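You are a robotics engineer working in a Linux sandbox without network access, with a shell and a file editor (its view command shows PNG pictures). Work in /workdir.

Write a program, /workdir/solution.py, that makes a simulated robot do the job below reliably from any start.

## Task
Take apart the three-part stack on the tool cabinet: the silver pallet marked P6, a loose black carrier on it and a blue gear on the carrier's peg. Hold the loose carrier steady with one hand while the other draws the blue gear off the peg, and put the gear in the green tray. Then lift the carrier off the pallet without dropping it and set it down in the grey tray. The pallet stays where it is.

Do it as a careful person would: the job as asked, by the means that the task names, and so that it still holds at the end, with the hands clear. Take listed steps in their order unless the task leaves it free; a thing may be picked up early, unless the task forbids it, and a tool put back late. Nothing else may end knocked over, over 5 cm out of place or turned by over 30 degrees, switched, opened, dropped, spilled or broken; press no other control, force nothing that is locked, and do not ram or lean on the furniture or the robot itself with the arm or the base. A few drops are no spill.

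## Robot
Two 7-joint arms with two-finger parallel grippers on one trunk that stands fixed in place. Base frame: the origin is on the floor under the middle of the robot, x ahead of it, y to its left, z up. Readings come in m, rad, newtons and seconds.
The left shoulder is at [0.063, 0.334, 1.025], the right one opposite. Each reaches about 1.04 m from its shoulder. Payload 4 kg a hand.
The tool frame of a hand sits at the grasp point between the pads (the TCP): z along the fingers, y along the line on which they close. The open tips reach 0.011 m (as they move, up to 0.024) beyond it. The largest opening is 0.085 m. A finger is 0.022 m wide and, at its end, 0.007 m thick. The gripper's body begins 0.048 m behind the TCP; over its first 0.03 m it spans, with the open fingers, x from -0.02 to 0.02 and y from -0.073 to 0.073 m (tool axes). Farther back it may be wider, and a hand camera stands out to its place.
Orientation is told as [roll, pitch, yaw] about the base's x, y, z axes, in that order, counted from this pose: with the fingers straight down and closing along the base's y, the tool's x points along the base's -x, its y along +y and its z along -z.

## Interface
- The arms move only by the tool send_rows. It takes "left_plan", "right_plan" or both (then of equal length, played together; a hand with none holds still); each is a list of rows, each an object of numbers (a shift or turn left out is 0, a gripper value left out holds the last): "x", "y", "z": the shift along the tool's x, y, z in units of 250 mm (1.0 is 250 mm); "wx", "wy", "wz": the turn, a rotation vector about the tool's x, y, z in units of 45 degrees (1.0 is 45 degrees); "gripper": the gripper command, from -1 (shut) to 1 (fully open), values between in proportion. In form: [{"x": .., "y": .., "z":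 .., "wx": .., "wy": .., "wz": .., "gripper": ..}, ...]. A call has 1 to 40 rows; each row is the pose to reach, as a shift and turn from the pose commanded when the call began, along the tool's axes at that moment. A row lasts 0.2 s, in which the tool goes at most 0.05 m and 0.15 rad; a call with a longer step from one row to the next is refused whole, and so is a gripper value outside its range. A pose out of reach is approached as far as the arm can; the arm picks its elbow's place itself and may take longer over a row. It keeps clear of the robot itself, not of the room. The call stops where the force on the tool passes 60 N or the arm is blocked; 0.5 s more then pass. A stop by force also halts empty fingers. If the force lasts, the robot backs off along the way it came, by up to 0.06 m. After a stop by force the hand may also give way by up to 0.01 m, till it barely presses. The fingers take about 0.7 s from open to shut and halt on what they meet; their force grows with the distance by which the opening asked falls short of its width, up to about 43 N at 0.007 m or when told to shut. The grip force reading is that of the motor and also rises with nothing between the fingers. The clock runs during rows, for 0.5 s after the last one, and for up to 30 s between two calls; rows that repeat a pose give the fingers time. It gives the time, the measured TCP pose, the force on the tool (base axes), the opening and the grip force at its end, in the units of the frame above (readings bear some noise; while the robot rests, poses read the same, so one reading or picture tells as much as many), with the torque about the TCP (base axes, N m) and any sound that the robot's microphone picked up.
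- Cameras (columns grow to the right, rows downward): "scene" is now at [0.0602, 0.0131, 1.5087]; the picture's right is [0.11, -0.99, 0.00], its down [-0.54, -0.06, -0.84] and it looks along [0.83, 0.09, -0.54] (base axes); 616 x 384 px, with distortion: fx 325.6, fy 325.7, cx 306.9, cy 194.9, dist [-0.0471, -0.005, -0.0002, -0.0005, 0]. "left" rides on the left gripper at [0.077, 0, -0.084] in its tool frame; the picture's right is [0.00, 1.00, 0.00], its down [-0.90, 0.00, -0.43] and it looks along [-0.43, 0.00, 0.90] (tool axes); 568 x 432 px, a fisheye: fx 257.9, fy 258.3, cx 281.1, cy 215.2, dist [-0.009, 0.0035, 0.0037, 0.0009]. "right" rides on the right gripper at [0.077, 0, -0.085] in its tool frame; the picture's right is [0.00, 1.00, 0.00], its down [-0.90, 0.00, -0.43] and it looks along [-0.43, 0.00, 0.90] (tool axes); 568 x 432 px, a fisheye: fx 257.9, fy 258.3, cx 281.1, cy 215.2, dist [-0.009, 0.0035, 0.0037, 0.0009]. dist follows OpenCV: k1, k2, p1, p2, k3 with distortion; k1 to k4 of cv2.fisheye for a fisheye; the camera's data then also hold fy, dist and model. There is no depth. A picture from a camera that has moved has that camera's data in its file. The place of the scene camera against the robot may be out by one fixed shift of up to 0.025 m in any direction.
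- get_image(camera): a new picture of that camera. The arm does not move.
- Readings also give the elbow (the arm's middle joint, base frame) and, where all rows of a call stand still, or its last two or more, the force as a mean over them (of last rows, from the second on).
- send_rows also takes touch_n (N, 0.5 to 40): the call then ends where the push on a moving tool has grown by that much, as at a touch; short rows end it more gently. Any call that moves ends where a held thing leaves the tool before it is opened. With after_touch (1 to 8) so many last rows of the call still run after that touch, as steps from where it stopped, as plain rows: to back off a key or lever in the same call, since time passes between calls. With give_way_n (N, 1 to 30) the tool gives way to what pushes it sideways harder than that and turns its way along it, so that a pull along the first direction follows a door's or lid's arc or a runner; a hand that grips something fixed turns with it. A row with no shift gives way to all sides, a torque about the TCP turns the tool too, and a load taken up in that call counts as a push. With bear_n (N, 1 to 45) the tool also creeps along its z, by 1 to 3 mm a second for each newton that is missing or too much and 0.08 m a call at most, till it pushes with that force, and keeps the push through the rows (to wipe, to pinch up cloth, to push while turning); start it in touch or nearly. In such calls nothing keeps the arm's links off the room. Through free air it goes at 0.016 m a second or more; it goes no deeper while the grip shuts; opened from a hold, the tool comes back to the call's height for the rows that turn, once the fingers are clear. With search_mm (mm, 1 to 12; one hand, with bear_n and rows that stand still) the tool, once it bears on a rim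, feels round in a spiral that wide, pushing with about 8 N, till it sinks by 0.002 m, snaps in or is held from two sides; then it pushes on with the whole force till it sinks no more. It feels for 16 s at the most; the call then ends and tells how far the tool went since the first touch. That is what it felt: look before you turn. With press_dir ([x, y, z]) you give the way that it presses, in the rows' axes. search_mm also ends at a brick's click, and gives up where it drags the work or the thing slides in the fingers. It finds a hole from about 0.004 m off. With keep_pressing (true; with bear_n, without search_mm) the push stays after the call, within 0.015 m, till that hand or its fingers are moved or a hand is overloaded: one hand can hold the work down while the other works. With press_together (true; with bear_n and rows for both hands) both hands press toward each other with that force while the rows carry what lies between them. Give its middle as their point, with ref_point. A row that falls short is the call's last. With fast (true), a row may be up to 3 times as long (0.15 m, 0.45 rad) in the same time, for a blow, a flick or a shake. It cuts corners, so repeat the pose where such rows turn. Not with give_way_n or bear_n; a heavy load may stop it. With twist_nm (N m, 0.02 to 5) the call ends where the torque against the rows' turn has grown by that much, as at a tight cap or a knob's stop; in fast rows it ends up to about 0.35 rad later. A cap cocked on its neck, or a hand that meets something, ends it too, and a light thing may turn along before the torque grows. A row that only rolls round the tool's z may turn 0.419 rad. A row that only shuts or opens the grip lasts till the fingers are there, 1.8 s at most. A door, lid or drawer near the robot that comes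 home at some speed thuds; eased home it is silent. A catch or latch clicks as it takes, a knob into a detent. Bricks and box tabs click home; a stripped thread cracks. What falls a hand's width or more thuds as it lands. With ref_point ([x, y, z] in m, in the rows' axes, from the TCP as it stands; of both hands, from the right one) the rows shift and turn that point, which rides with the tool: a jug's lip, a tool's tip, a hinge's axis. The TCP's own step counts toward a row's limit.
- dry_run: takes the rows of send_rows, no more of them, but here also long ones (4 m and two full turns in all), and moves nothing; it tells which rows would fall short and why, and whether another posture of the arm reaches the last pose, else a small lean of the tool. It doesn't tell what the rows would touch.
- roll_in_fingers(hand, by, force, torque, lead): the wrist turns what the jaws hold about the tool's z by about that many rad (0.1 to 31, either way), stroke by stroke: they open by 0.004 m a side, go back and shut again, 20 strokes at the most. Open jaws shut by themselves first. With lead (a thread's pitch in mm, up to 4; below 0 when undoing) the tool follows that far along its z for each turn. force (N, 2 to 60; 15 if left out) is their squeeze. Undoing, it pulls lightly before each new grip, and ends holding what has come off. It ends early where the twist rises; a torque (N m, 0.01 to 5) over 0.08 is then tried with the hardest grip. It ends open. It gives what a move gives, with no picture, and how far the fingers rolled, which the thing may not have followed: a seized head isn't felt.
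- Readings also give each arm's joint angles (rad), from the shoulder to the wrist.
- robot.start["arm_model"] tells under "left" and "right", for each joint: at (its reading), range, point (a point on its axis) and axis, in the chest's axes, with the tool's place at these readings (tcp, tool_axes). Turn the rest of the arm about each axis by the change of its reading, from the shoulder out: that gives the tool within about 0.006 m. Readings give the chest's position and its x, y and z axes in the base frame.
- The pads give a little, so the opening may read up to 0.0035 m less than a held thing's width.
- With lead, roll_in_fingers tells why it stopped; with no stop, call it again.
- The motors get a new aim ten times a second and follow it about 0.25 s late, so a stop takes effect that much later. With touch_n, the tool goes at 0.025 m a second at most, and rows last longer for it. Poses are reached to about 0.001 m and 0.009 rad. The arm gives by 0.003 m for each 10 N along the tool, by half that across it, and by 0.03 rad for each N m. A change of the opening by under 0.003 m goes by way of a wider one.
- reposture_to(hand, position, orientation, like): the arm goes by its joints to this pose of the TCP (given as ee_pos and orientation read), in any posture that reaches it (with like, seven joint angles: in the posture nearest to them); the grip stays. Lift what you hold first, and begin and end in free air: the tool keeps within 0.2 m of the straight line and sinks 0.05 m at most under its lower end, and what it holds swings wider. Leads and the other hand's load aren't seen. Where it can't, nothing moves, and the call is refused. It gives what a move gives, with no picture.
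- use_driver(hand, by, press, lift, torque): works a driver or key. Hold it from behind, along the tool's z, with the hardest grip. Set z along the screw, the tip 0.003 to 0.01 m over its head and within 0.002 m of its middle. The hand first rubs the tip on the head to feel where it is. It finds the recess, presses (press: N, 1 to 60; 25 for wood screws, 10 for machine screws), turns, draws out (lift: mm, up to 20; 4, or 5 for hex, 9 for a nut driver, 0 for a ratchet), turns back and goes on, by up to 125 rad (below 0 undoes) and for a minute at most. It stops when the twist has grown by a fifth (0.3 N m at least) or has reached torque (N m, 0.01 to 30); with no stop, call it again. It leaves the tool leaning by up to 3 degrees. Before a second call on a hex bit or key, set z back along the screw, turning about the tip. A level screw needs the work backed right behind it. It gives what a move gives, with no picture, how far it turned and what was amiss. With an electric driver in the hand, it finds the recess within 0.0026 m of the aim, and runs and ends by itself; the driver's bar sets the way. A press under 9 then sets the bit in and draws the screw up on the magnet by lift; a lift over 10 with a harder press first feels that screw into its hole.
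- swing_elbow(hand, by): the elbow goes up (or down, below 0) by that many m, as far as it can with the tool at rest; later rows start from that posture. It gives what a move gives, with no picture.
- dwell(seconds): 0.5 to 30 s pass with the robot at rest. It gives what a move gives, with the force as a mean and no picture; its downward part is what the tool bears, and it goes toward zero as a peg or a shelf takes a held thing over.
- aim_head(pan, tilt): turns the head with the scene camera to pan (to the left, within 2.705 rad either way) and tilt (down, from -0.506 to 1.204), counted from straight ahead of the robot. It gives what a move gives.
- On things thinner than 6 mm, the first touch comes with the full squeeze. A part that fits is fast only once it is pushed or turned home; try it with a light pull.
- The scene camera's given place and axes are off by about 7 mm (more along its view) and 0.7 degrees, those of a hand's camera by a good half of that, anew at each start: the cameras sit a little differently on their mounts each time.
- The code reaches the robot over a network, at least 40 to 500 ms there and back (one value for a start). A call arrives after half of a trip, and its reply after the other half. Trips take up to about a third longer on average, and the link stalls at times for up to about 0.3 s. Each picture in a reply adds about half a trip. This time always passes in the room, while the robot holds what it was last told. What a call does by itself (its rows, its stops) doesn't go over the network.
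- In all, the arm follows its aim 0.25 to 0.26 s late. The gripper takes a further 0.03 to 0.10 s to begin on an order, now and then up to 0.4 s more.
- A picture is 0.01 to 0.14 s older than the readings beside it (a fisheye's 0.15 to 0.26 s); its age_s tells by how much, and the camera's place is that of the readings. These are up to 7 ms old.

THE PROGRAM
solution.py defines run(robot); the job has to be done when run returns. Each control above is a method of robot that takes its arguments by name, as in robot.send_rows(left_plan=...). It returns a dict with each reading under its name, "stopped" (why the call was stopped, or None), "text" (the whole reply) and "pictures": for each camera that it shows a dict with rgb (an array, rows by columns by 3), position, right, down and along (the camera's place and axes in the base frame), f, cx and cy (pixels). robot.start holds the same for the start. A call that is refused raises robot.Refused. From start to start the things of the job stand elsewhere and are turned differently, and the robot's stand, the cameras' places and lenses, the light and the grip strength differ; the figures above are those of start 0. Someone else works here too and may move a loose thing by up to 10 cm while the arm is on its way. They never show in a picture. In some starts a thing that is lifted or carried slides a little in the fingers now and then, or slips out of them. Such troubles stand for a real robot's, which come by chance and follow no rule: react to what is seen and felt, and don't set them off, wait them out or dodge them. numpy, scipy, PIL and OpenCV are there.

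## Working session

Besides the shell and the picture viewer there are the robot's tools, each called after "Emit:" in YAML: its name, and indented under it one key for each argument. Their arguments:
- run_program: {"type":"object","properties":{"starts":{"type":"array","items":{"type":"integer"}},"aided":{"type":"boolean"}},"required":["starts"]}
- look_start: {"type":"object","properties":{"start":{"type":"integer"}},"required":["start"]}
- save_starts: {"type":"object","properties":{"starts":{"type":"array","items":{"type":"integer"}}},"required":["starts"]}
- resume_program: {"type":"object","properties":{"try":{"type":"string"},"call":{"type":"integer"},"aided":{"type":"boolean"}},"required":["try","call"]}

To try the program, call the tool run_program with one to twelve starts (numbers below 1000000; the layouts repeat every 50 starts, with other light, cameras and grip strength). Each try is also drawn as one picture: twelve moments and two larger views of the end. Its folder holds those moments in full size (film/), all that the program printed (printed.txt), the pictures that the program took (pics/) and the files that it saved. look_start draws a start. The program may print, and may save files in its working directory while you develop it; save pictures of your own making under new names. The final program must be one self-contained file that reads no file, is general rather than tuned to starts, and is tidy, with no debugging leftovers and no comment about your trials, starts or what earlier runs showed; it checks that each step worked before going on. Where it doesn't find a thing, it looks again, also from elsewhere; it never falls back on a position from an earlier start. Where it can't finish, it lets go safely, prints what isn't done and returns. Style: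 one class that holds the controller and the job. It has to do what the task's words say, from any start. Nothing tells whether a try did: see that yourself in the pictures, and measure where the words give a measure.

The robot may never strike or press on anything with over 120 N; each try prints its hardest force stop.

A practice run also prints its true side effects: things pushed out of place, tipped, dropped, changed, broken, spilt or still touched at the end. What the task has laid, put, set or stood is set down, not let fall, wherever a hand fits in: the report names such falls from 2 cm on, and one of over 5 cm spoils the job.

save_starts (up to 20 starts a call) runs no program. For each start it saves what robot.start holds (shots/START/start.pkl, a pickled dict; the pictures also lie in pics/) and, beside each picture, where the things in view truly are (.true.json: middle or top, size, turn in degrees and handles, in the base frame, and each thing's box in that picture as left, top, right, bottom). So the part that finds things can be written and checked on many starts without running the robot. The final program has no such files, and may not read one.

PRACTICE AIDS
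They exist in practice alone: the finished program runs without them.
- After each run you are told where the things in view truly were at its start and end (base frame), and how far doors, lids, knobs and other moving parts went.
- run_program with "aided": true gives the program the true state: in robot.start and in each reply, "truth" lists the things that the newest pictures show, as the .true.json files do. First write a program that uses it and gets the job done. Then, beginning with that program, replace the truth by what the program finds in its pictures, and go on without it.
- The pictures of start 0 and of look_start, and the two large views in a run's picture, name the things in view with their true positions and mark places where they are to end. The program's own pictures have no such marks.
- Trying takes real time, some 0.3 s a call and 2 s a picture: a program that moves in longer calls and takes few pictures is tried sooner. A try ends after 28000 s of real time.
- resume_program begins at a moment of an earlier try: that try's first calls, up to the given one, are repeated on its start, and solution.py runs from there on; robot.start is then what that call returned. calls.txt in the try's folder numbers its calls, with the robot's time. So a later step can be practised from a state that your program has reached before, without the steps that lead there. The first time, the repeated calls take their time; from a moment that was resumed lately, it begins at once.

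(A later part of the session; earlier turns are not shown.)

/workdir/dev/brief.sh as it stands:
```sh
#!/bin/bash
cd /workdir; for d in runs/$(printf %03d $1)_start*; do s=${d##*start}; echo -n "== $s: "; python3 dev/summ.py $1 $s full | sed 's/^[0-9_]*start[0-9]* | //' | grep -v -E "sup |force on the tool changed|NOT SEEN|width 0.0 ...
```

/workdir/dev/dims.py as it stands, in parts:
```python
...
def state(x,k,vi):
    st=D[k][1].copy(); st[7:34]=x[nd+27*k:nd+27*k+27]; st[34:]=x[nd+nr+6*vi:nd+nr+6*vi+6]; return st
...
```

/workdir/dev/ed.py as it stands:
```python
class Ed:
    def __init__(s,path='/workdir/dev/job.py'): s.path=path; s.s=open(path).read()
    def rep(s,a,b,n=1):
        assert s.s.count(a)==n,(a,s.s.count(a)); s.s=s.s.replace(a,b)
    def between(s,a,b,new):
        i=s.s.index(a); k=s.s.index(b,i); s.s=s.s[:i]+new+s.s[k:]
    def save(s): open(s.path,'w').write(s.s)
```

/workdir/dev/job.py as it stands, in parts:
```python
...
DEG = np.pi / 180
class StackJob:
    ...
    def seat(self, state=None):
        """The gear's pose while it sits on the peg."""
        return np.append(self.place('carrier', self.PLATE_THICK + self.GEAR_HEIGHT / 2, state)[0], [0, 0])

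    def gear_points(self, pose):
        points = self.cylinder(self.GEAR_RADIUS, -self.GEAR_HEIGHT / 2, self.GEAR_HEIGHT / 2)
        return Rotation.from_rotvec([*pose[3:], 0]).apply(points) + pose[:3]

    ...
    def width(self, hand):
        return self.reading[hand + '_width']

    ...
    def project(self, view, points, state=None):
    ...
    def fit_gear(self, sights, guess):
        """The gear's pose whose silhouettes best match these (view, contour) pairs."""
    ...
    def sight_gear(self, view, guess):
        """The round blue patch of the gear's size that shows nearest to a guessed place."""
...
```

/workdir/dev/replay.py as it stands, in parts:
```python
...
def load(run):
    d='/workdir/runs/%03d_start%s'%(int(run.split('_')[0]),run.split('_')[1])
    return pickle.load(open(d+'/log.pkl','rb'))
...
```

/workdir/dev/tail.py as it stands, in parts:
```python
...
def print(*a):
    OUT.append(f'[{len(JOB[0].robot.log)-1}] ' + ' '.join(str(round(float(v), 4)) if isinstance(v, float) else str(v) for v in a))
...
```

Emit:
run_program:
  starts: [152,155,159,163,170,174,176,179]
  aided: true

```text
start 152: the program ran to its end; ended at 320 s after 182 calls; force stops 0; side effects: none; picture: runs/020_start152/film.png
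truly, at the start (base frame, m): gear carrier middle [0.817, 0.0, 1.01], turned 0.0 degrees; 12-tooth trial gear middle [0.817, 0.0, 1.02], turned 0.0 degrees; regrind tray top [0.912, -0.203, 0.964], turned 111.0 degrees
truly, at the end (base frame, m): gear carrier middle [0.817, 0.0, 1.01], turned 0.0 degrees; 12-tooth trial gear middle [0.871, 0.183, 0.982], turned 37.0 degrees; good tray top [0.863, 0.204, 0.964], turned 92.0 degrees; regrind tray top [0.912, -0.203, 0.964], turned 111.0 degrees; passed-parts tray middle [0.863, 0.204, 0.995], turned 92.0 degrees
truly, parts that move: top tool cabinet drawer slides from 0 (shut) to 375 (open) mm: 0 at the start, 0 to 0 on the way, 0 at the end; second tool cabinet drawer slides from 0 (shut) to 375 (open) mm: 0 at the start, 0 to 0 on the way, 0 at the end; third tool cabinet drawer slides from 0 (shut) to 375 (open) mm: 0 at the start, 0 to 0 on the way, 0 at the end

start 155: the program ran to its end; ended at 356 s after 214 calls; force stops 0; side effects: gear blue on the floor; gear blue was dropped, not set down; picture: runs/020_start155/film.png
truly, at the start (base frame, m): gear carrier middle [0.8, 0.025, 1.01], turned 0.0 degrees; 12-tooth trial gear middle [0.8, 0.025, 1.02], turned 0.0 degrees; passed-parts tray middle [0.708, 0.218, 0.995], turned -99.0 degrees
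truly, at the end (base frame, m): gear carrier middle [0.8, 0.025, 1.01], turned 0.0 degrees; 12-tooth trial gear middle [0.411, 0.561, 0.018], turned 9.0 degrees; good tray top [0.708, 0.218, 0.964], turned -99.0 degrees; regrind tray top [0.785, -0.18, 0.964], turned 11.0 degrees; passed-parts tray middle [0.708, 0.218, 0.995], turned -99.0 degrees; regrind tray middle [0.785, -0.18, 0.995], turned 11.0 degrees
truly, parts that move: top tool cabinet drawer slides from 0 (shut) to 375 (open) mm: 0 at the start, 0 to 0 on the way, 0 at the end; second tool cabinet drawer slides from 0 (shut) to 375 (open) mm: 0 at the start, 0 to 0 on the way, 0 at the end; third tool cabinet drawer slides from 0 (shut) to 375 (open) mm: 0 at the start, 0 to 0 on the way, 0 at the end

start 159: the program ran to its end; ended at 226 s after 116 calls; force stops 0; side effects: none; picture: runs/020_start159/film.png
truly, at the start (base frame, m): gear carrier middle [0.762, 0.05, 1.01], turned 0.0 degrees; 12-tooth trial gear middle [0.762, 0.05, 1.02], turned 0.0 degrees; good tray top [0.761, 0.272, 0.964], turned -172.0 degrees; regrind tray top [0.717, -0.138, 0.964], turned -81.0 degrees; regrind tray middle [0.717, -0.138, 0.995], turned -81.0 degrees
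truly, at the end (base frame, m): gear carrier middle [0.715, -0.129, 0.976], turned -8.0 degrees; 12-tooth trial gear middle [0.777, 0.26, 0.982], turned 28.0 degrees; good tray top [0.761, 0.272, 0.964], turned -172.0 degrees; regrind tray top [0.717, -0.138, 0.964], turned -81.0 degrees; passed-parts tray middle [0.761, 0.272, 0.995], turned -172.0 degrees; regrind tray middle [0.717, -0.138, 0.995], turned -81.0 degrees
truly, parts that move: top tool cabinet drawer slides from 0 (shut) to 375 (open) mm: 0 at the start, 0 to 0 on the way, 0 at the end; second tool cabinet drawer slides from 0 (shut) to 375 (open) mm: 0 at the start, 0 to 0 on the way, 0 at the end; third tool cabinet drawer slides from 0 (shut) to 375 (open) mm: 0 at the start, 0 to 0 on the way, 0 at the end

start 163: the program ran to its end; ended at 202 s after 91 calls; force stops 0; side effects: none; picture: runs/020_start163/film.png
truly, at the start (base frame, m): gear carrier middle [0.736, 0.05, 1.01], turned 0.0 degrees; 12-tooth trial gear middle [0.736, 0.05, 1.02], turned 0.0 degrees; good tray top [0.706, 0.28, 0.964], turned 0.0 degrees; regrind tray middle [0.687, -0.155, 0.995], turned -4.0 degrees; passed-parts tray middle [0.706, 0.28, 0.995], turned 0.0 degrees
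truly, at the end (base frame, m): gear carrier middle [0.686, -0.155, 0.976], turned -54.0 degrees; 12-tooth trial gear middle [0.717, 0.266, 0.982], turned -8.0 degrees; good tray top [0.706, 0.28, 0.964], turned 0.0 degrees; regrind tray top [0.687, -0.155, 0.964], turned -4.0 degrees; passed-parts tray middle [0.706, 0.28, 0.995], turned 0.0 degrees; regrind tray middle [0.687, -0.155, 0.995], turned -4.0 degrees
truly, parts that move: top tool cabinet drawer slides from 0 (shut) to 375 (open) mm: 0 at the start, 0 to 0 on the way, 0 at the end; second tool cabinet drawer slides from 0 (shut) to 375 (open) mm: 0 at the start, 0 to 0 on the way, 0 at the end; third tool cabinet drawer slides from 0 (shut) to 375 (open) mm: 0 at the start, 0 to 0 on the way, 0 at the end

start 170: the program ran to its end; ended at 224 s after 115 calls; force stops 0; side effects: gear blue tipped; picture: runs/020_start170/film.png
truly, at the start (base frame, m): gear carrier middle [0.818, -0.05, 1.01], turned 0.0 degrees; 12-tooth trial gear middle [0.818, -0.05, 1.02], turned 0.0 degrees; good tray top [0.829, 0.148, 0.964], turned -32.0 degrees; regrind tray top [0.758, -0.265, 0.964], turned 86.0 degrees
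truly, at the end (base frame, m): gear carrier middle [0.759, -0.258, 0.976], turned -15.0 degrees; 12-tooth trial gear middle [0.846, 0.151, 0.998], turned 108.0 degrees; good tray top [0.829, 0.149, 0.964], turned -32.0 degrees; regrind tray top [0.758, -0.265, 0.964], turned 86.0 degrees; regrind tray middle [0.758, -0.265, 0.995], turned 86.0 degrees; passed-parts tray middle [0.829, 0.149, 0.995], turned -32.0 degrees
truly, parts that move: top tool cabinet drawer slides from 0 (shut) to 375 (open) mm: 0 at the start, 0 to 0 on the way, 0 at the end; second tool cabinet drawer slides from 0 (shut) to 375 (open) mm: 0 at the start, 0 to 0 on the way, 0 at the end; third tool cabinet drawer slides from 0 (shut) to 375 (open) mm: 0 at the start, 0 to 0 on the way, 0 at the end

start 174: the program ran to its end; ended at 301 s after 142 calls; force stops 0; side effects: none; picture: runs/020_start174/film.png
truly, at the start (base frame, m): gear carrier middle [0.8, -0.022, 1.01], turned 0.0 degrees; 12-tooth trial gear middle [0.8, -0.022, 1.02], turned 0.0 degrees
truly, at the end (base frame, m): gear carrier middle [0.878, -0.226, 0.976], turned -47.0 degrees; 12-tooth trial gear middle [0.849, 0.172, 0.982], turned 33.0 degrees; good tray top [0.834, 0.179, 0.964], turned -82.0 degrees; regrind tray top [0.879, -0.223, 0.964], turned 4.0 degrees; passed-parts tray middle [0.834, 0.179, 0.995], turned -82.0 degrees
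truly, parts that move: top tool cabinet drawer slides from 0 (shut) to 375 (open) mm: 0 at the start, 0 to 0 on the way, 0 at the end; second tool cabinet drawer slides from 0 (shut) to 375 (open) mm: 0 at the start, 0 to 0 on the way, 0 at the end; third tool cabinet drawer slides from 0 (shut) to 375 (open) mm: 0 at the start, 0 to 0 on the way, 0 at the end

start 176: the program ran to its end; ended at 351 s after 145 calls; force stops 0; side effects: none; picture: runs/020_start176/film.png
truly, at the start (base frame, m): gear carrier middle [0.8, -0.028, 1.01], turned 0.0 degrees; 12-tooth trial gear middle [0.8, -0.028, 1.02], turned 0.0 degrees; good tray top [0.727, 0.183, 0.964], turned 162.0 degrees; regrind tray top [0.77, -0.258, 0.964], turned 90.0 degrees; passed-parts tray middle [0.727, 0.183, 0.995], turned 162.0 degrees
truly, at the end (base frame, m): gear carrier middle [0.771, -0.251, 0.976], turned -12.0 degrees; 12-tooth trial gear middle [0.744, 0.195, 0.982], turned 88.0 degrees; good tray top [0.727, 0.183, 0.964], turned 162.0 degrees; regrind tray top [0.77, -0.258, 0.964], turned 90.0 degrees; regrind tray middle [0.77, -0.258, 0.995], turned 90.0 degrees; passed-parts tray middle [0.727, 0.183, 0.995], turned 162.0 degrees
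truly, parts that move: top tool cabinet drawer slides from 0 (shut) to 375 (open) mm: 0 at the start, 0 to 0 on the way, 0 at the end; second tool cabinet drawer slides from 0 (shut) to 375 (open) mm: 0 at the start, 0 to 0 on the way, 0 at the end; third tool cabinet drawer slides from 0 (shut) to 375 (open) mm: 0 at the start, 0 to 0 on the way, 0 at the end

start 179: the program ran to its end; ended at 230 s after 116 calls; force stops 0; side effects: none; picture: runs/020_start179/film.png
truly, at the start (base frame, m): gear carrier middle [0.721, -0.05, 1.01], turned 0.0 degrees; 12-tooth trial gear middle [0.721, -0.05, 1.02], turned 0.0 degrees; good tray top [0.748, 0.109, 0.964], turned 178.0 degrees; passed-parts tray middle [0.748, 0.109, 0.995], turned 178.0 degrees; conveyor pallet middle [0.721, -0.05, 0.989], turned 0.0 degrees
truly, at the end (base frame, m): gear carrier middle [0.739, -0.261, 0.976], turned 11.0 degrees; 12-tooth trial gear middle [0.761, 0.101, 0.982], turned 20.0 degrees; good tray top [0.748, 0.109, 0.964], turned 178.0 degrees; regrind tray top [0.736, -0.258, 0.964], turned -44.0 degrees; regrind tray middle [0.736, -0.258, 0.995], turned -44.0 degrees; passed-parts tray middle [0.748, 0.109, 0.995], turned 178.0 degrees; conveyor pallet middle [0.721, -0.05, 0.989], turned 0.0 degrees
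truly, parts that move: top tool cabinet drawer slides from 0 (shut) to 375 (open) mm: 0 at the start, 0 to 0 on the way, 0 at the end; second tool cabinet drawer slides from 0 (shut) to 375 (open) mm: 0 at the start, 0 to 0 on the way, 0 at the end; third tool cabinet drawer slides from 0 (shut) to 375 (open) mm: 0 at the start, 0 to 0 on the way, 0 at the end
```

```bash
cd /workdir && bash dev/brief.sh 20 22
```

```text
== 152: [36] INJECT slip gear 0.89 [0.872, 0.183, 1.088];[40] gear slipped out of the fingers.;  [51 110.4] send_rows left hand out of reach, approached as far as the arm can: row 14 (row 14: joint 4 at it;  [53 114.2] send_rows left hand out of reach, approached as far as the arm can: row 6 (row 6: joint 4 at its ;  [60 122.8] send_rows left hand out of reach, approached as far as the arm can: row 3 (row 3: joint 4 at its ;  [62 125.4] send_rows left hand out of reach, approached as far as the arm can: row 2 (row 2: joint 4 at its ;[65] gear is not to be seen.;  [72 144.4] send_rows left hand out of reach, approached as far as the arm can: row 15 (row 15: joint 4 at it;  [74 147.9] send_rows left hand out of reach, approached as far as the arm can: row 5 (row 5: joint 4 at its ;  [100 188.5] send_rows left hand out of reach, approached as far as the arm can: row 2 (row 2: joint 4 at its;  [110 206.7] send_rows left hand out of reach, approached as far as the arm can: row 14 (row 14: joint 4 at i;  [112 210.2] send_rows left hand out of reach, approached as far as the arm can: row 5 (row 5: joint 4 at its;  [136 247.1] send_rows left hand out of reach, approached as far as the arm can: row 3 (row 3: joint 4 at its;[179] Giving up: the gear could not be brought into its tray.;[182] Not done: the gear is not in the green tray.;[182] Not done: the carrier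 is not in the grey tray.;
== 155: [34] INJECT slip gear -0.22 [0.799, 0.025, 1.059];[38] gear slipped out of the fingers.;  [50 105.6] send_rows heard: thud, thud;[67] gear is not to be seen.;[211] Giving up: the gear could not be brought into its tray.;[214] Not done: the gear is not in the green tray.;[214] Not done: the carrier is not in the grey tray.;
== 159: [37] INJECT slip gear 0.11 [0.764, 0.089, 1.087];[41] gear slipped out of the fingers.;[57] gear err [-1, 0, -3] z 1.027 tilt 23;[57] pick gear -71/30 merit 6.1;[64] width 0.0706;[79] gear err [3, -1, -3] z 0.982 tilt 0;[88] carrier err [-1, 0, -1] z 1.01 tilt 0;[113] carrier err [-1, 0, 2] z 0.976 tilt 0;[116] DONE;
== 163: [54] gear err [-1, 2, 6] z 0.982 tilt 0;[63] carrier err [0, 0, -1] z 1.01 tilt 0;[88] carrier err [-1, 1, 1] z 0.976 tilt 0;[91] DONE;
== 170: [25] pick gear -45/38 merit 8.4;[36] drop 30/34 merit 9.8 gap 0;[36] INJECT slip gear 0.41 [0.831, 0.042, 1.088];[40] gear slipped out of the fingers.;[56] gear err [0, -1, -4] z 0.994 tilt 90;[56] pick gear -37/30 merit 7.3;[78] gear err [3, -1, -6] z 0.998 tilt 90;[87] carrier err [0, -1, -1] z 1.01 tilt 0;[112] carrier err [-2, 0, 4] z 0.976 tilt 0;[115] DONE;
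== 174: [35] INJECT slip gear -0.5 [0.799, -0.022, 1.087];[39] gear slipped out of the fingers.;[55] gear at None None;[105] gear err [4, -2, -2] z 0.982 tilt 0;[114] carrier err [-1, 0, -1] z 1.01 tilt 0;[139] carrier err [-1, 0, 2] z 0.976 tilt 0;[142] DONE;
== 176: [25] pick gear -45/34 merit 9.5;[34] INJECT slip gear -0.24 [0.801, -0.027, 1.062];[38] gear slipped out of the fingers.;[54] gear at None None;[107] gear err [5, 0, -4] z 0.982 tilt 0;[116] carrier err [0, 0, 0] z 1.01 tilt 0;[142] carrier err [-1, 0, 4] z 0.976 tilt 0;[145] DONE;
== 179: [36] INJECT slip gear 0.16 [0.733, -0.005, 1.088];[40] gear slipped out of the fingers.;[56] gear err [1, 0, 0] z 1.018 tilt 8;[56] pick gear -70/30 merit 3.1;[79] gear err [4, -2, -1] z 0.982 tilt 0;[88] carrier err [0, 0, 0] z 1.01 tilt 0;[113] carrier err [0, 0, 4] z 0.976 tilt 0;[116] DONE;
```

View /workdir/runs/020_start152/film.png

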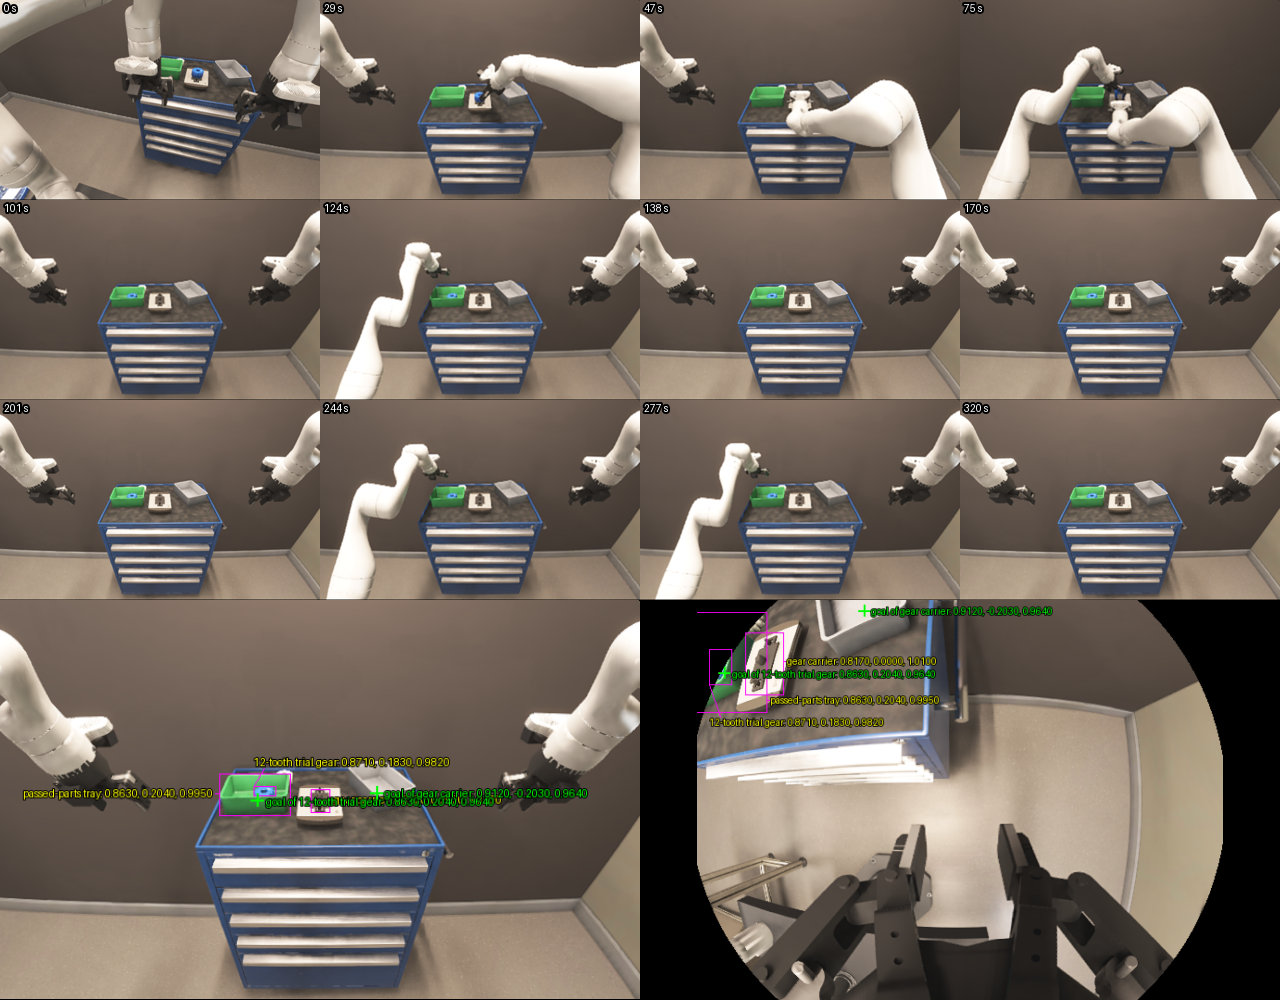

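```bash
cd /workdir && cat dev/blue.py; cat dev/replay.py; python - <<'E'
import pickle, numpy as np
for s in (152,155):
    log,EV=pickle.load(open(f'runs/020_start{s}/log.pkl','rb'))
    print('=====',s)
    for e in EV:
        if e[0]=='snap' and 30<e[1]<115:
            g=e[3]['gear']; print(e[1],e[2],None if g is None else np.round(g,3), [ (t['name'][:8],np.round(t.get('middle',[0]),3).tolist()) for t in log[e[1]][2].get('truth',[]) if 'tooth' in t['name']])
E
```

```text
import sys; sys.path.insert(0,'dev')
from replay import *
ims=[]
for a in sys.argv[1:]:
    run,idx=a.split(':'); log,ev=load(run)
    for i in idx.split(','):
        j,v=at(log,ev,int(i)); im=v.picture['rgb'].copy()
        for m,c in ((v.blue,(255,0,0)),(v.hidden,(255,255,0))):
            cv2.drawContours(im,cv2.findContours(m.astype(np.uint8),cv2.RETR_LIST,cv2.CHAIN_APPROX_SIMPLE)[0],-1,c,1)
        cv2.putText(im,f'{run}:{i}',(5,25),0,0.7,(255,255,0),2); ims.append(im)
sheet(ims,3)
import sys,pickle,time,copy,glob; sys.path.insert(0,'/workdir/dev')
from job import *
np.set_printoptions(suppress=True,precision=1,linewidth=160)
KEY={'gear carrier':'carrier','12-tooth trial gear':'gear','conveyor pallet':'pallet','passed-parts tray':'green','regrind tray':'grey','10-tooth gear':'white'}
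def load(run):
    d='/workdir/runs/%03d_start%s'%(int(run.split('_')[0]),run.split('_')[1])
    return pickle.load(open(d+'/log.pkl','rb'))
class Mock:
    def __init__(s,log): s.log=log; s.start=log[0][2]; s.i=0
    def dwell(s,**k): return {}
    def get_image(s,camera):
        r={}
        for n,k,rep in s.log[:s.i+1]:
            if isinstance(rep,dict): r.update(rep)
        return r
def truths(log,upto=None):
    T={}
    for n,k,rep in log[:upto]:
        if isinstance(rep,dict):
            for t in rep.get('truth',[]):
                key=KEY.get(t['name'])
                if key and 'centre' in t: T[key]=t
    return T
def at(log,ev,idx):
    e=[e for e in ev if e[0]=='snap' and e[1]==idx][0]
    r=Mock(log); r.i=idx; j=StackJob(r)
    for k,v in copy.deepcopy(e[3]).items(): setattr(j,k,v)
    if j.gear is not None and len(j.gear)==3: j.gear=np.r_[j.gear,0,0]
    return j,j.snap(e[2])
def snaps(ev): return [(e[1],e[2]) for e in ev if e[0]=='snap']
def draw(j,v,names,k=1.4,state=None):
    state=j.state if state is None else state
    im=v.picture['rgb'].copy(); im[v.hidden]=im[v.hidden]*0.7+np.array([60,0,0])
    im=cv2.resize(im,None,fx=k,fy=k,interpolation=cv2.INTER_CUBIC)
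    for n in names:
        o=j.outline(n); m=j.match(v,n,o,state,2); u=j.project(v,j.edge_points(v,n,o,state)[0],state)
        r=((u-m.edges)*m.across).sum(1)+state[j.SLOT[v.camera]][6]
        for q,vis,g,e in zip(u,m.visible,m.good,r):
            cv2.circle(im,tuple(int((a+.5)*k) for a in q),2,(90,90,255) if not vis else (255,0,0) if not g else (0,220,0) if abs(e)<1 else (255,160,0),-1)
    return im
def sheet(ims,n=2,path='/tmp/m.png'):
    h=max(i.shape[0] for i in ims); w=max(i.shape[1] for i in ims)
    ims=[np.pad(i,((0,h-i.shape[0]),(0,w-i.shape[1]),(0,0))) for i in ims]
    while len(ims)%n: ims.append(np.zeros_like(ims[0]))
    cv2.imwrite(path,np.vstack([np.hstack(ims[i:i+n]) for i in range(0,len(ims),n)])[...,::-1])
if __name__=='__main__':
    ims=[]
    for a in sys.argv[1:]:
        run,idx=a.split(':'); log,ev=load(run)
        if not idx: print(snaps(ev)); continue
        for i in idx.split(','):
            i=int(i); j,v=at(log,ev,i)
            nxt=[e for e in ev if e[0]=='snap' and e[1]>i]
            if nxt: j.state=nxt[0][3]['state']; j.state[j.SLOT['shake']]=0
            im=draw(j,v,['pallet','carrier','green','grey'],1.2); cv2.putText(im,f'{run}:{i}',(5,25),0,0.8,(255,255,0),2); ims.append(im)
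    if ims: sheet(ims)
===== 152
31 left None [('12-tooth', [0]), ('10-tooth', [0])]
50 scene [0.871 0.183 0.997 0.    0.   ] [('12-tooth', [0])]
59 left [ 1.124  0.24   0.838 -0.095  0.546] [('12-tooth', [0]), ('10-tooth', [0])]
71 scene [ 1.124  0.24   0.838 -0.095  0.546] [('12-tooth', [0])]
78 left [ 1.134  0.245  0.83  -0.095  0.548] [('12-tooth', [0]), ('10-tooth', [0])]
90 scene [ 1.134  0.245  0.83  -0.095  0.548] [('12-tooth', [0])]
97 left [ 1.139  0.246  0.827 -0.094  0.549] [('12-tooth', [0]), ('10-tooth', [0])]
109 scene [ 1.139  0.246  0.827 -0.094  0.549] [('12-tooth', [0])]
===== 155
31 left None [('12-tooth', [0]), ('10-tooth', [0])]
49 scene [0.799 0.025 0.997 0.    0.   ] [('12-tooth', [0])]
52 left [0.799 0.025 0.997 0.    0.   ] [('12-tooth', [0]), ('10-tooth', [0])]
55 left [0.799 0.025 0.997 0.    0.   ] [('12-tooth', [0]), ('10-tooth', [0])]
58 left [0.799 0.025 0.997 0.    0.   ] [('12-tooth', [0]), ('10-tooth', [0])]
61 left [0.799 0.025 0.997 0.    0.   ] [('12-tooth', [0]), ('10-tooth', [0])]
64 left [0.799 0.025 0.997 0.    0.   ] [('12-tooth', [0]), ('10-tooth', [0])]
67 left [0.799 0.025 0.997 0.    0.   ] [('12-tooth', [0]), ('10-tooth', [0])]
73 scene [0.799 0.025 0.997 0.    0.   ] [('12-tooth', [0])]
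76 left [0.799 0.025 0.997 0.    0.   ] [('12-tooth', [0]), ('10-tooth', [0])]
79 left [0.799 0.025 0.997 0.    0.   ] [('12-tooth', [0]), ('10-tooth', [0])]
82 left [0.799 0.025 0.997 0.    0.   ] [('12-tooth', [0]), ('10-tooth', [0])]
85 left [0.799 0.025 0.997 0.    0.   ] [('12-tooth', [0]), ('10-tooth', [0])]
88 left [0.799 0.025 0.997 0.    0.   ] [('12-tooth', [0]), ('10-tooth', [0])]
91 left [0.799 0.025 0.997 0.    0.   ] [('12-tooth', [0]), ('10-tooth', [0])]
97 scene [0.799 0.025 0.997 0.    0.   ] [('12-tooth', [0])]
100 left [0.799 0.025 0.997 0.    0.   ] [('12-tooth', [0]), ('10-tooth', [0])]
103 left [0.799 0.025 0.997 0.    0.   ] [('12-tooth', [0]), ('10-tooth', [0])]
106 left [0.799 0.025 0.997 0.    0.   ] [('12-tooth', [0]), ('10-tooth', [0])]
109 left [0.799 0.025 0.997 0.    0.   ] [('12-tooth', [0]), ('10-tooth', [0])]
112 left [0.799 0.025 0.997 0.    0.   ] [('12-tooth', [0]), ('10-tooth', [0])]
```

View /workdir/runs/020_start155/film.png

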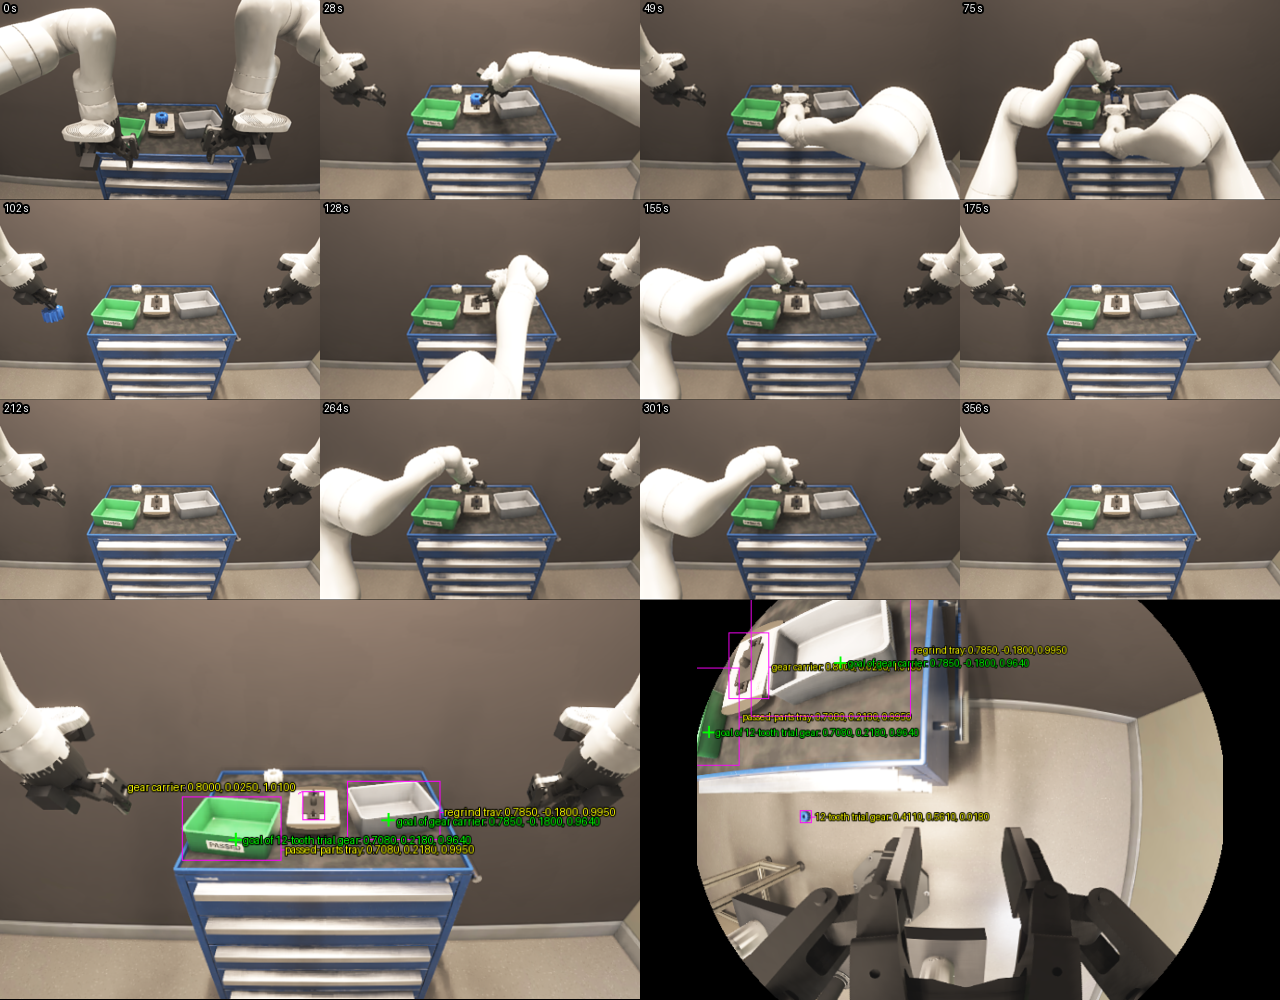

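```bash
cd /workdir && python - <<'E'
import pickle, numpy as np
for s in (155,152,174):
    log,EV=pickle.load(open(f'runs/020_start{s}/log.pkl','rb'))
    print('==',s)
    for i in range(32,52):
        n,k,r=log[i]
        if isinstance(r,dict) and 'left_width' in r: print(i,n,list(k)[:2],r['left_width'],r['left_finger_force'],r['left_ee_pos'],r['left_force'],r['stopped'])
E
```

```text
== 155
32 send_rows ['left_plan'] 0.0851 0.1 [0.7986, 0.0247, 1.0704] [-0.8, -0.2, -0.2] None
33 send_rows ['left_plan', 'touch_n'] 0.0851 0.1 [0.7992, 0.0253, 1.0356] [-0.4, 0.4, -0.2] None
34 send_rows ['left_plan'] 0.0667 40.8 [0.7991, 0.0252, 1.0352] [-0.3, 0.6, 0.0] None
35 send_rows ['left_plan'] 0.0667 40.4 [0.7995, 0.0255, 1.0582] [0.0, -0.3, -0.3] None
36 send_rows ['left_plan'] 0.0852 0.0 [0.7995, 0.0255, 1.0582] [0.4, 0.5, 0.3] None
37 send_rows ['left_plan'] 0.0002 33.5 [0.7993, 0.0257, 1.0596] [0.1, 0.3, 2.5] None
38 dwell ['seconds'] 0.0002 32.9 [0.7991, 0.0254, 1.0595] [0.7, 0.6, 2.4] None
39 send_rows ['left_plan'] 0.0078 0.0 [0.7986, 0.0257, 1.0606] [0.0, 0.6, 2.9] None
40 send_rows ['left_plan'] 0.0078 0.0 [0.7991, 0.0248, 1.1391] [0.1, 0.6, -1.2] None
41 reposture_to ['hand', 'position'] 0.0078 0.0 [0.5118, 0.3851, 1.1947] [-0.6, 1.0, 0.4] None
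42 dwell ['seconds'] 0.0078 0.0 [0.5123, 0.3847, 1.1945] [-0.3, -0.1, -0.9] None
43 send_rows ['right_plan'] 0.0078 0.0 [0.5123, 0.3847, 1.1946] [0.2, -0.5, -0.4] None
44 send_rows ['right_plan'] 0.0078 0.1 [0.5123, 0.3847, 1.1946] [0.5, -0.8, -0.3] None
45 reposture_to ['hand', 'position'] 0.0078 0.0 [0.5123, 0.3847, 1.1946] [0.2, -1.2, -0.3] None
46 dwell ['seconds'] 0.0078 0.1 [0.5123, 0.3847, 1.1946] [0.3, 0.0, 0.5] None
47 aim_head ['pan', 'tilt'] 0.0078 0.1 [0.5123, 0.3848, 1.1946] [-0.1, -0.2, -0.3] None
48 dwell ['seconds'] 0.0078 0.1 [0.5123, 0.3847, 1.1946] [-0.3, 0.5, 0.6] None
50 send_rows ['left_plan'] 0.085 0.0 [0.6849, 0.1516, 1.1154] [-1.2, 1.1, -0.8] None
51 dwell ['seconds'] 0.085 0.0 [0.6848, 0.1518, 1.1154] [0.6, 0.4, -0.5] None
== 152
32 send_rows ['left_plan'] 0.085 0.1 [0.8181, 0.0006, 1.0701] [0.5, -0.4, 0.3] None
33 send_rows ['left_plan', 'touch_n'] 0.085 0.0 [0.8159, 0.0001, 1.0353] [-0.8, -0.4, 0.0] None
34 send_rows ['left_plan'] 0.0667 43.0 [0.8159, 0.0005, 1.0359] [-0.2, -1.4, 0.6] None
35 send_rows ['left_plan'] 0.0667 42.3 [0.8167, -0.0003, 1.064] [-0.4, 0.7, 0.2] None
36 send_rows ['left_plan'] 0.0667 42.8 [0.8173, -0.0009, 1.0865] [0.2, -0.1, -0.2] None
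37 send_rows ['left_plan'] 0.0667 42.2 [0.8712, 0.183, 1.0886] [0.4, -0.2, 0.6] None
38 send_rows ['left_plan'] 0.0853 0.0 [0.8714, 0.1833, 1.0887] [1.4, 0.5, 0.2] None
39 send_rows ['left_plan'] 0.0001 34.7 [0.8714, 0.1833, 1.0886] [-0.2, -0.2, -0.3] None
40 dwell ['seconds'] 0.0001 34.8 [0.8714, 0.1833, 1.0886] [-0.8, -0.1, -0.4] None
41 send_rows ['left_plan'] 0.0001 34.4 [0.8705, 0.1843, 1.1398] [0.4, 0.0, -0.3] None
42 reposture_to ['hand', 'position'] 0.0001 35.0 [0.5123, 0.3847, 1.1948] [0.1, -0.8, 1.0] None
43 dwell ['seconds'] 0.0001 34.5 [0.5131, 0.3849, 1.1947] [0.4, -0.1, 0.0] None
44 send_rows ['right_plan'] 0.0001 34.6 [0.513, 0.3849, 1.1947] [0.0, 0.1, -0.1] None
45 send_rows ['right_plan'] 0.0001 34.6 [0.513, 0.3849, 1.1947] [0.0, 0.1, -0.8] None
46 reposture_to ['hand', 'position'] 0.0001 34.2 [0.513, 0.3849, 1.1947] [-0.5, 0.0, 0.5] None
47 dwell ['seconds'] 0.0001 34.4 [0.513, 0.3849, 1.1947] [1.3, -0.3, 0.1] None
48 aim_head ['pan', 'tilt'] 0.0001 34.2 [0.513, 0.3849, 1.1947] [-0.5, 0.2, 0.2] None
49 dwell ['seconds'] 0.0001 34.4 [0.513, 0.3849, 1.1947] [-0.6, -1.0, -1.0] None
51 send_rows ['left_plan'] 0.0852 0.1 [0.8993, 0.335, 1.1264] [-0.4, 0.8, 0.5] None
== 174
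32 send_rows ['left_plan'] 0.0854 0.1 [0.7988, -0.0225, 1.0708] [0.1, 0.1, -0.2] None
33 send_rows ['left_plan', 'touch_n'] 0.0854 0.1 [0.7992, -0.022, 1.035] [0.7, 0.1, 0.1] None
34 send_rows ['left_plan'] 0.0669 20.5 [0.7989, -0.0228, 1.0354] [-0.1, -0.7, -0.1] None
35 send_rows ['left_plan'] 0.0669 21.0 [0.7983, -0.0231, 1.0658] [0.4, 0.3, -0.1] None
36 send_rows ['left_plan'] 0.0669 20.7 [0.7998, -0.0216, 1.0876] [0.5, -1.5, -0.1] None
37 send_rows ['left_plan'] 0.085 0.0 [0.7998, -0.0217, 1.0875] [0.6, -0.6, -0.1] None
38 send_rows ['left_plan'] 0.0 16.9 [0.7997, -0.0217, 1.0875] [0.0, -0.1, -0.7] None
39 dwell ['seconds'] 0.0 17.1 [0.7997, -0.0217, 1.0874] [-0.2, -0.7, -0.6] None
40 send_rows ['left_plan'] 0.0 16.8 [0.7996, -0.022, 1.14] [0.7, -0.7, -0.1] None
41 reposture_to ['hand', 'position'] 0.0 16.5 [0.5127, 0.3847, 1.1952] [0.4, 0.3, -0.5] None
42 dwell ['seconds'] 0.0 16.9 [0.5131, 0.3844, 1.195] [-0.3, 0.7, -0.5] None
43 send_rows ['right_plan'] 0.0 17.1 [0.5132, 0.3844, 1.1951] [0.3, 0.9, 0.0] None
44 send_rows ['right_plan'] 0.0 17.2 [0.5132, 0.3844, 1.1951] [-0.8, -0.1, -1.1] None
45 reposture_to ['hand', 'position'] 0.0 16.6 [0.5131, 0.3844, 1.1951] [0.9, 0.5, -0.7] None
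46 dwell ['seconds'] 0.0 17.2 [0.5132, 0.3844, 1.1951] [1.0, 1.0, -0.6] None
47 aim_head ['pan', 'tilt'] 0.0 16.6 [0.5132, 0.3844, 1.1951] [-0.9, 0.3, 0.5] None
48 dwell ['seconds'] 0.0 16.4 [0.5132, 0.3844, 1.1951] [0.0, 0.9, -0.6] None
50 send_rows ['left_plan'] 0.0848 0.1 [0.7254, 0.1059, 1.1142] [-0.5, -0.3, -0.5] None
51 dwell ['seconds'] 0.0848 0.1 [0.7253, 0.1058, 1.1141] [-1.0, -0.6, 0.4] None
```

```bash
cd /workdir && python - <<'E'
import sys; sys.path.insert(0,'dev')
from ed import Ed
e=Ed()
e.rep("""    OPEN, RELEASE, WRIST_TO_TCP, WRIST_REACH = 0.085, 0.008, 0.31, 0.727
""","""    OPEN, SHUT, RELEASE = 0.085, 0.004, 0.008
    WRIST_TO_TCP, WRIST_REACH = 0.31, 0.727
""")
e.rep("if load and self.width(hand) < load.width / 2:","if load and self.width(hand) < self.SHUT:")
e.rep("""            if self.pose(hand)[0][2] < self.state[0] + 0.1:
""","""            if self.pose(hand)[0][2] < self.state[0] + 0.1 and self.width(hand) > self.SHUT:
""")
e.between("    def fit_gear(self, sights, guess):","    def sight_gear(","""    def fit_gear(self, sights):
        \"\"\"The gear's pose whose silhouettes best match these sights of it.\"\"\"
        angles = np.arange(24) * 15 * DEG
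        ways = np.array([np.cos(angles), np.sin(angles)])
        points, guess = self.gear_points(np.zeros(5)), sights[-1].pose

        def misses(pose):
            placed = Rotation.from_rotvec([*pose[3:], 0]).apply(points) + pose[:3]
            gaps = [(self.project(sight.view, placed) @ ways).max(0) - (sight.contour @ ways).max(0) for sight in sights]
            return np.concatenate(gaps + [(pose[2:] - guess[2:]) / [0.02, 0.5, 0.5]])

        scale = [0.01, 0.01, 0.01, 0.3, 0.3]
        middle = least_squares(lambda point: misses(np.append(point, [0, 0])), guess[:3], x_scale=0.01).x
        return min((least_squares(misses, [*middle, *slant], x_scale=scale, loss='cauchy', f_scale=1.5, max_nfev=30)
                    for slant in [(0, 0), *1.1 * ways.T[::4]]), key=lambda result: result.cost).x

""")
e.rep("""        best, nearest = None, 0.35
""","""        best, nearest = None, 0.35
        level = np.clip(guess[2], self.state[0] + self.GEAR_HEIGHT / 2, self.state[0] + self.TRAY_RIM + self.GEAR_RADIUS)
""")
e.rep("""                point = np.append(least_squares(lambda at: self.project(view, np.append(at, guess[2])) - pixel,
                                                guess[:2], x_scale=0.01).x, guess[2])
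""","""                point = np.append(least_squares(lambda at: self.project(view, np.append(at, level)) - pixel,
                                                guess[:2], x_scale=0.01).x, level)
""")
e.rep("""                    best, nearest = (view, cv2.convexHull(cv2.findNonZero(patch))[:, 0]), distance
""","""                    contour, nearest = cv2.convexHull(cv2.findNonZero(patch))[:, 0], distance
                    best = SimpleNamespace(view=view, contour=contour, pose=np.append(point, [0, 0]))
""")
e.rep("""            self.gear = self.fit_gear([sight], self.gear)
""","""            self.gear = sight.pose
""")
e.rep("""                    guess = self.fit_gear(sights, guess)
            if len(sights) == 2:
                self.gear = None if np.linalg.norm(guess[:3] - self.seat()[:3]) < 0.009 else guess
                return
""","""                    guess = sight.pose
            if len(sights) == 2:
                pose = self.fit_gear(sights)
                self.gear = None if np.linalg.norm(pose[:3] - self.seat()[:3]) < 0.009 else pose
                return
""")
e.save()
E
awk 'length>120{print FILENAME": "FNR": "length}' dev/job.py; grep -n "def find_gear" -A16 dev/job.py; cat dev/seq.py; cat dev/summ.py
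```

```text
dev/job.py: 576: 121
dev/job.py: 590: 121
715:    def find_gear(self):
716-        """Place the gear by sights from two sides, taken aslant, where its top doesn't glare."""
717-        hand, sights, guess = self.hand_for['gear'], [], self.gear
718-        for back, swing in ((0.17, -25), (0.17, 25), (0.22, 0), (0.02, 0), (0.15, -45), (0.15, 45)):
719-            if self.move(hand, *self.view_pose(hand, guess, back, swing * DEG * self.SIDE[hand]), self.OPEN):
720-                view = self.snap(hand)
721-                self.locate(view, 'green')
722-                if sight := self.sight_gear(view, guess):
723-                    sights.append(sight)
724-                    guess = sight.pose
725-            if len(sights) == 2:
726-                pose = self.fit_gear(sights)
727-                self.gear = None if np.linalg.norm(pose[:3] - self.seat()[:3]) < 0.009 else pose
728-                return
729-        raise self.Trouble('the gear is not to be seen')
730-
731-    def find_carrier(self):
"""Replay the perception of recorded runs, with extra camera errors; errors against the truth."""
import sys,json,os; os.environ['OMP_NUM_THREADS']=os.environ['OPENBLAS_NUM_THREADS']='1'; sys.path.insert(0,'/workdir/dev')
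from replay import *
from multiprocessing import Pool
L=json.load(open('/workdir/dev/layouts.json'))
def one(a):
    run,seed,gain=a; log,ev=load(run); T=L[str(int(run.split('_')[1])%50)]; rng=np.random.default_rng(seed+int(run.split('_')[1]))
    err={c:(rng.normal(size=3)*r*gain,rng.normal(size=3)*s*gain) for c,r,s in (('scene',0.007,0.008),('left',0.004,[0.0022,0.0022,0.004]),('right',0.004,[0.0022,0.0022,0.004]))}
    for n,k,rep in log:
        if n=='get_image' and isinstance(rep,dict):
            c=k['camera']; p=rep['pictures'][c]; A=np.array([p['right'],p['down'],p['along']])
            p['position']=p['position']+err[c][1]@A; p['right'],p['down'],p['along']=Rotation.from_rotvec(err[c][0]).as_matrix()@A
    r=Mock(log); j=StackJob(r); out=[]; worst={}; steps=[]
    stop=min([int(l[1:l.index(']')]) for l in open(glob.glob('/workdir/runs/%03d_start%s/out.txt'%(int(run.split('_')[0]),run.split('_')[1]))[0]) if 'INJECT' in l or 'Trying' in l]+[999])
    for e in ev:
        if e[0]=='snap': steps.append((e,[]))
        else: steps[-1][1].append(e[1])
    low=1
    for n,(e,names) in enumerate(steps):
        if e[1]>stop: break
        r.i=e[1]; K=copy.deepcopy(e[3])
        for k in ('load','gear','carrier_seated','hand_for','aim'): setattr(j,k,K[k])
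        if j.gear is not None and len(j.gear)==3: j.gear=np.r_[j.gear,0,0]
        if not j.carrier_seated and not any(j.load.values()) and 'carrier' not in K['found']:
            j.found.discard('carrier'); j.forget(j.state,j.cov,'carrier',K['state'][j.SLOT['carrier']],j.UNKNOWN)
        v=j.snap(e[2])
        if e[2]!='scene' and 'pallet' in names: names=['pallet','green','grey']
        for name in names:
            ok=j.locate(v,name)
            if not ok: out.append(f'{e[1]}{e[2][0]}:no {name}')
            elif n>2 and name in T and len(names)==1 and (name!='carrier' or j.carrier_seated):
                d=np.abs(j.place(name)[0][:2]-T[name]['centre'][:2]).max()*1e3; worst[name]=max(worst.get(name,0),round(d))
                if d>5: out.append(f'{e[1]}{e[2][0]}:{name} {d:.0f}mm')
    return f'{run}/{seed} '+' '.join(out) if out else None, worst
if __name__=='__main__':
    runs=[f'{int(d[14:17])}_{d.split("start")[1]}' for pat in sys.argv[3:] for d in sorted(glob.glob(f'/workdir/runs/{pat}_start*'))]
    with Pool(2) as P: R=P.map(one,[(r,int(sys.argv[2]),float(sys.argv[1])) for r in runs],1)
    print('\n'.join(o for o,w in R if o))
    for k in ('carrier','green','grey'): print(k,np.bincount([w[k] for o,w in R if k in w]))
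import sys,glob,pickle,re,numpy as np
KEY={'gear carrier':'carrier','12-tooth trial gear':'gear','conveyor pallet':'pallet','passed-parts tray':'green','regrind tray':'grey','10-tooth gear':'white'}
def truth_at(log,i,key):
    for n,k,rep in log[i::-1]:
        if isinstance(rep,dict):
            for t in rep.get('truth',[]):
                if KEY.get(t['name'])==key and 'centre' in t: return t
def summ(d,full=False):
    log,ev=pickle.load(open(d+'/log.pkl','rb')); seen={}; out=[]
    for i,(n,k,rep) in enumerate(log):
        if not isinstance(rep,dict): continue
        for t in rep.get('truth',[]):
            key=KEY.get(t['name'])
            if key and 'centre' in t:
                c=np.array(t['centre'])
                if key in seen and np.linalg.norm(c-seen[key])>0.004 and key not in('gear','carrier'): out.append(f'MOVED[{i}] {key} {seen[key]}->{c} yaw {t["yaw"]} tilt {t["tilt"]}')
                seen[key]=c
    for l in open(d+'/out.txt'):
        l=l.rstrip()
        if not full and re.search(r'sup |force on the tool changed|width 0.03[12]|width 0.06[67]|width 0.01[78]|feel 0.0$|feel 0.00[3-7]|^  File|^    ',l): continue
        m=re.match(r'\[(\d+)\] (gear|carrier) at \[(.*?)\]',l)
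        if m and (t:=truth_at(log,int(m[1]),m[2])):
            p=np.array(eval(m[3]))+[0,0,0.0125*(m[2]=='carrier')]
            l=f"[{m[1]}] {m[2]} err {np.round((p-t['centre'])*1e3).astype(int).tolist()} z {t['centre'][2]} tilt {t['tilt']}"
        out.append(l[:200])
    print(d.split('/')[-1],'|',('\n' if full else '; ').join(out)[:600000 if full else 1300])
if __name__=='__main__':
    for d in sorted(glob.glob('/workdir/runs/%03d_start%s'%(int(sys.argv[1]),sys.argv[2] if len(sys.argv)>2 else '*'))): summ(d,len(sys.argv)>3)
```

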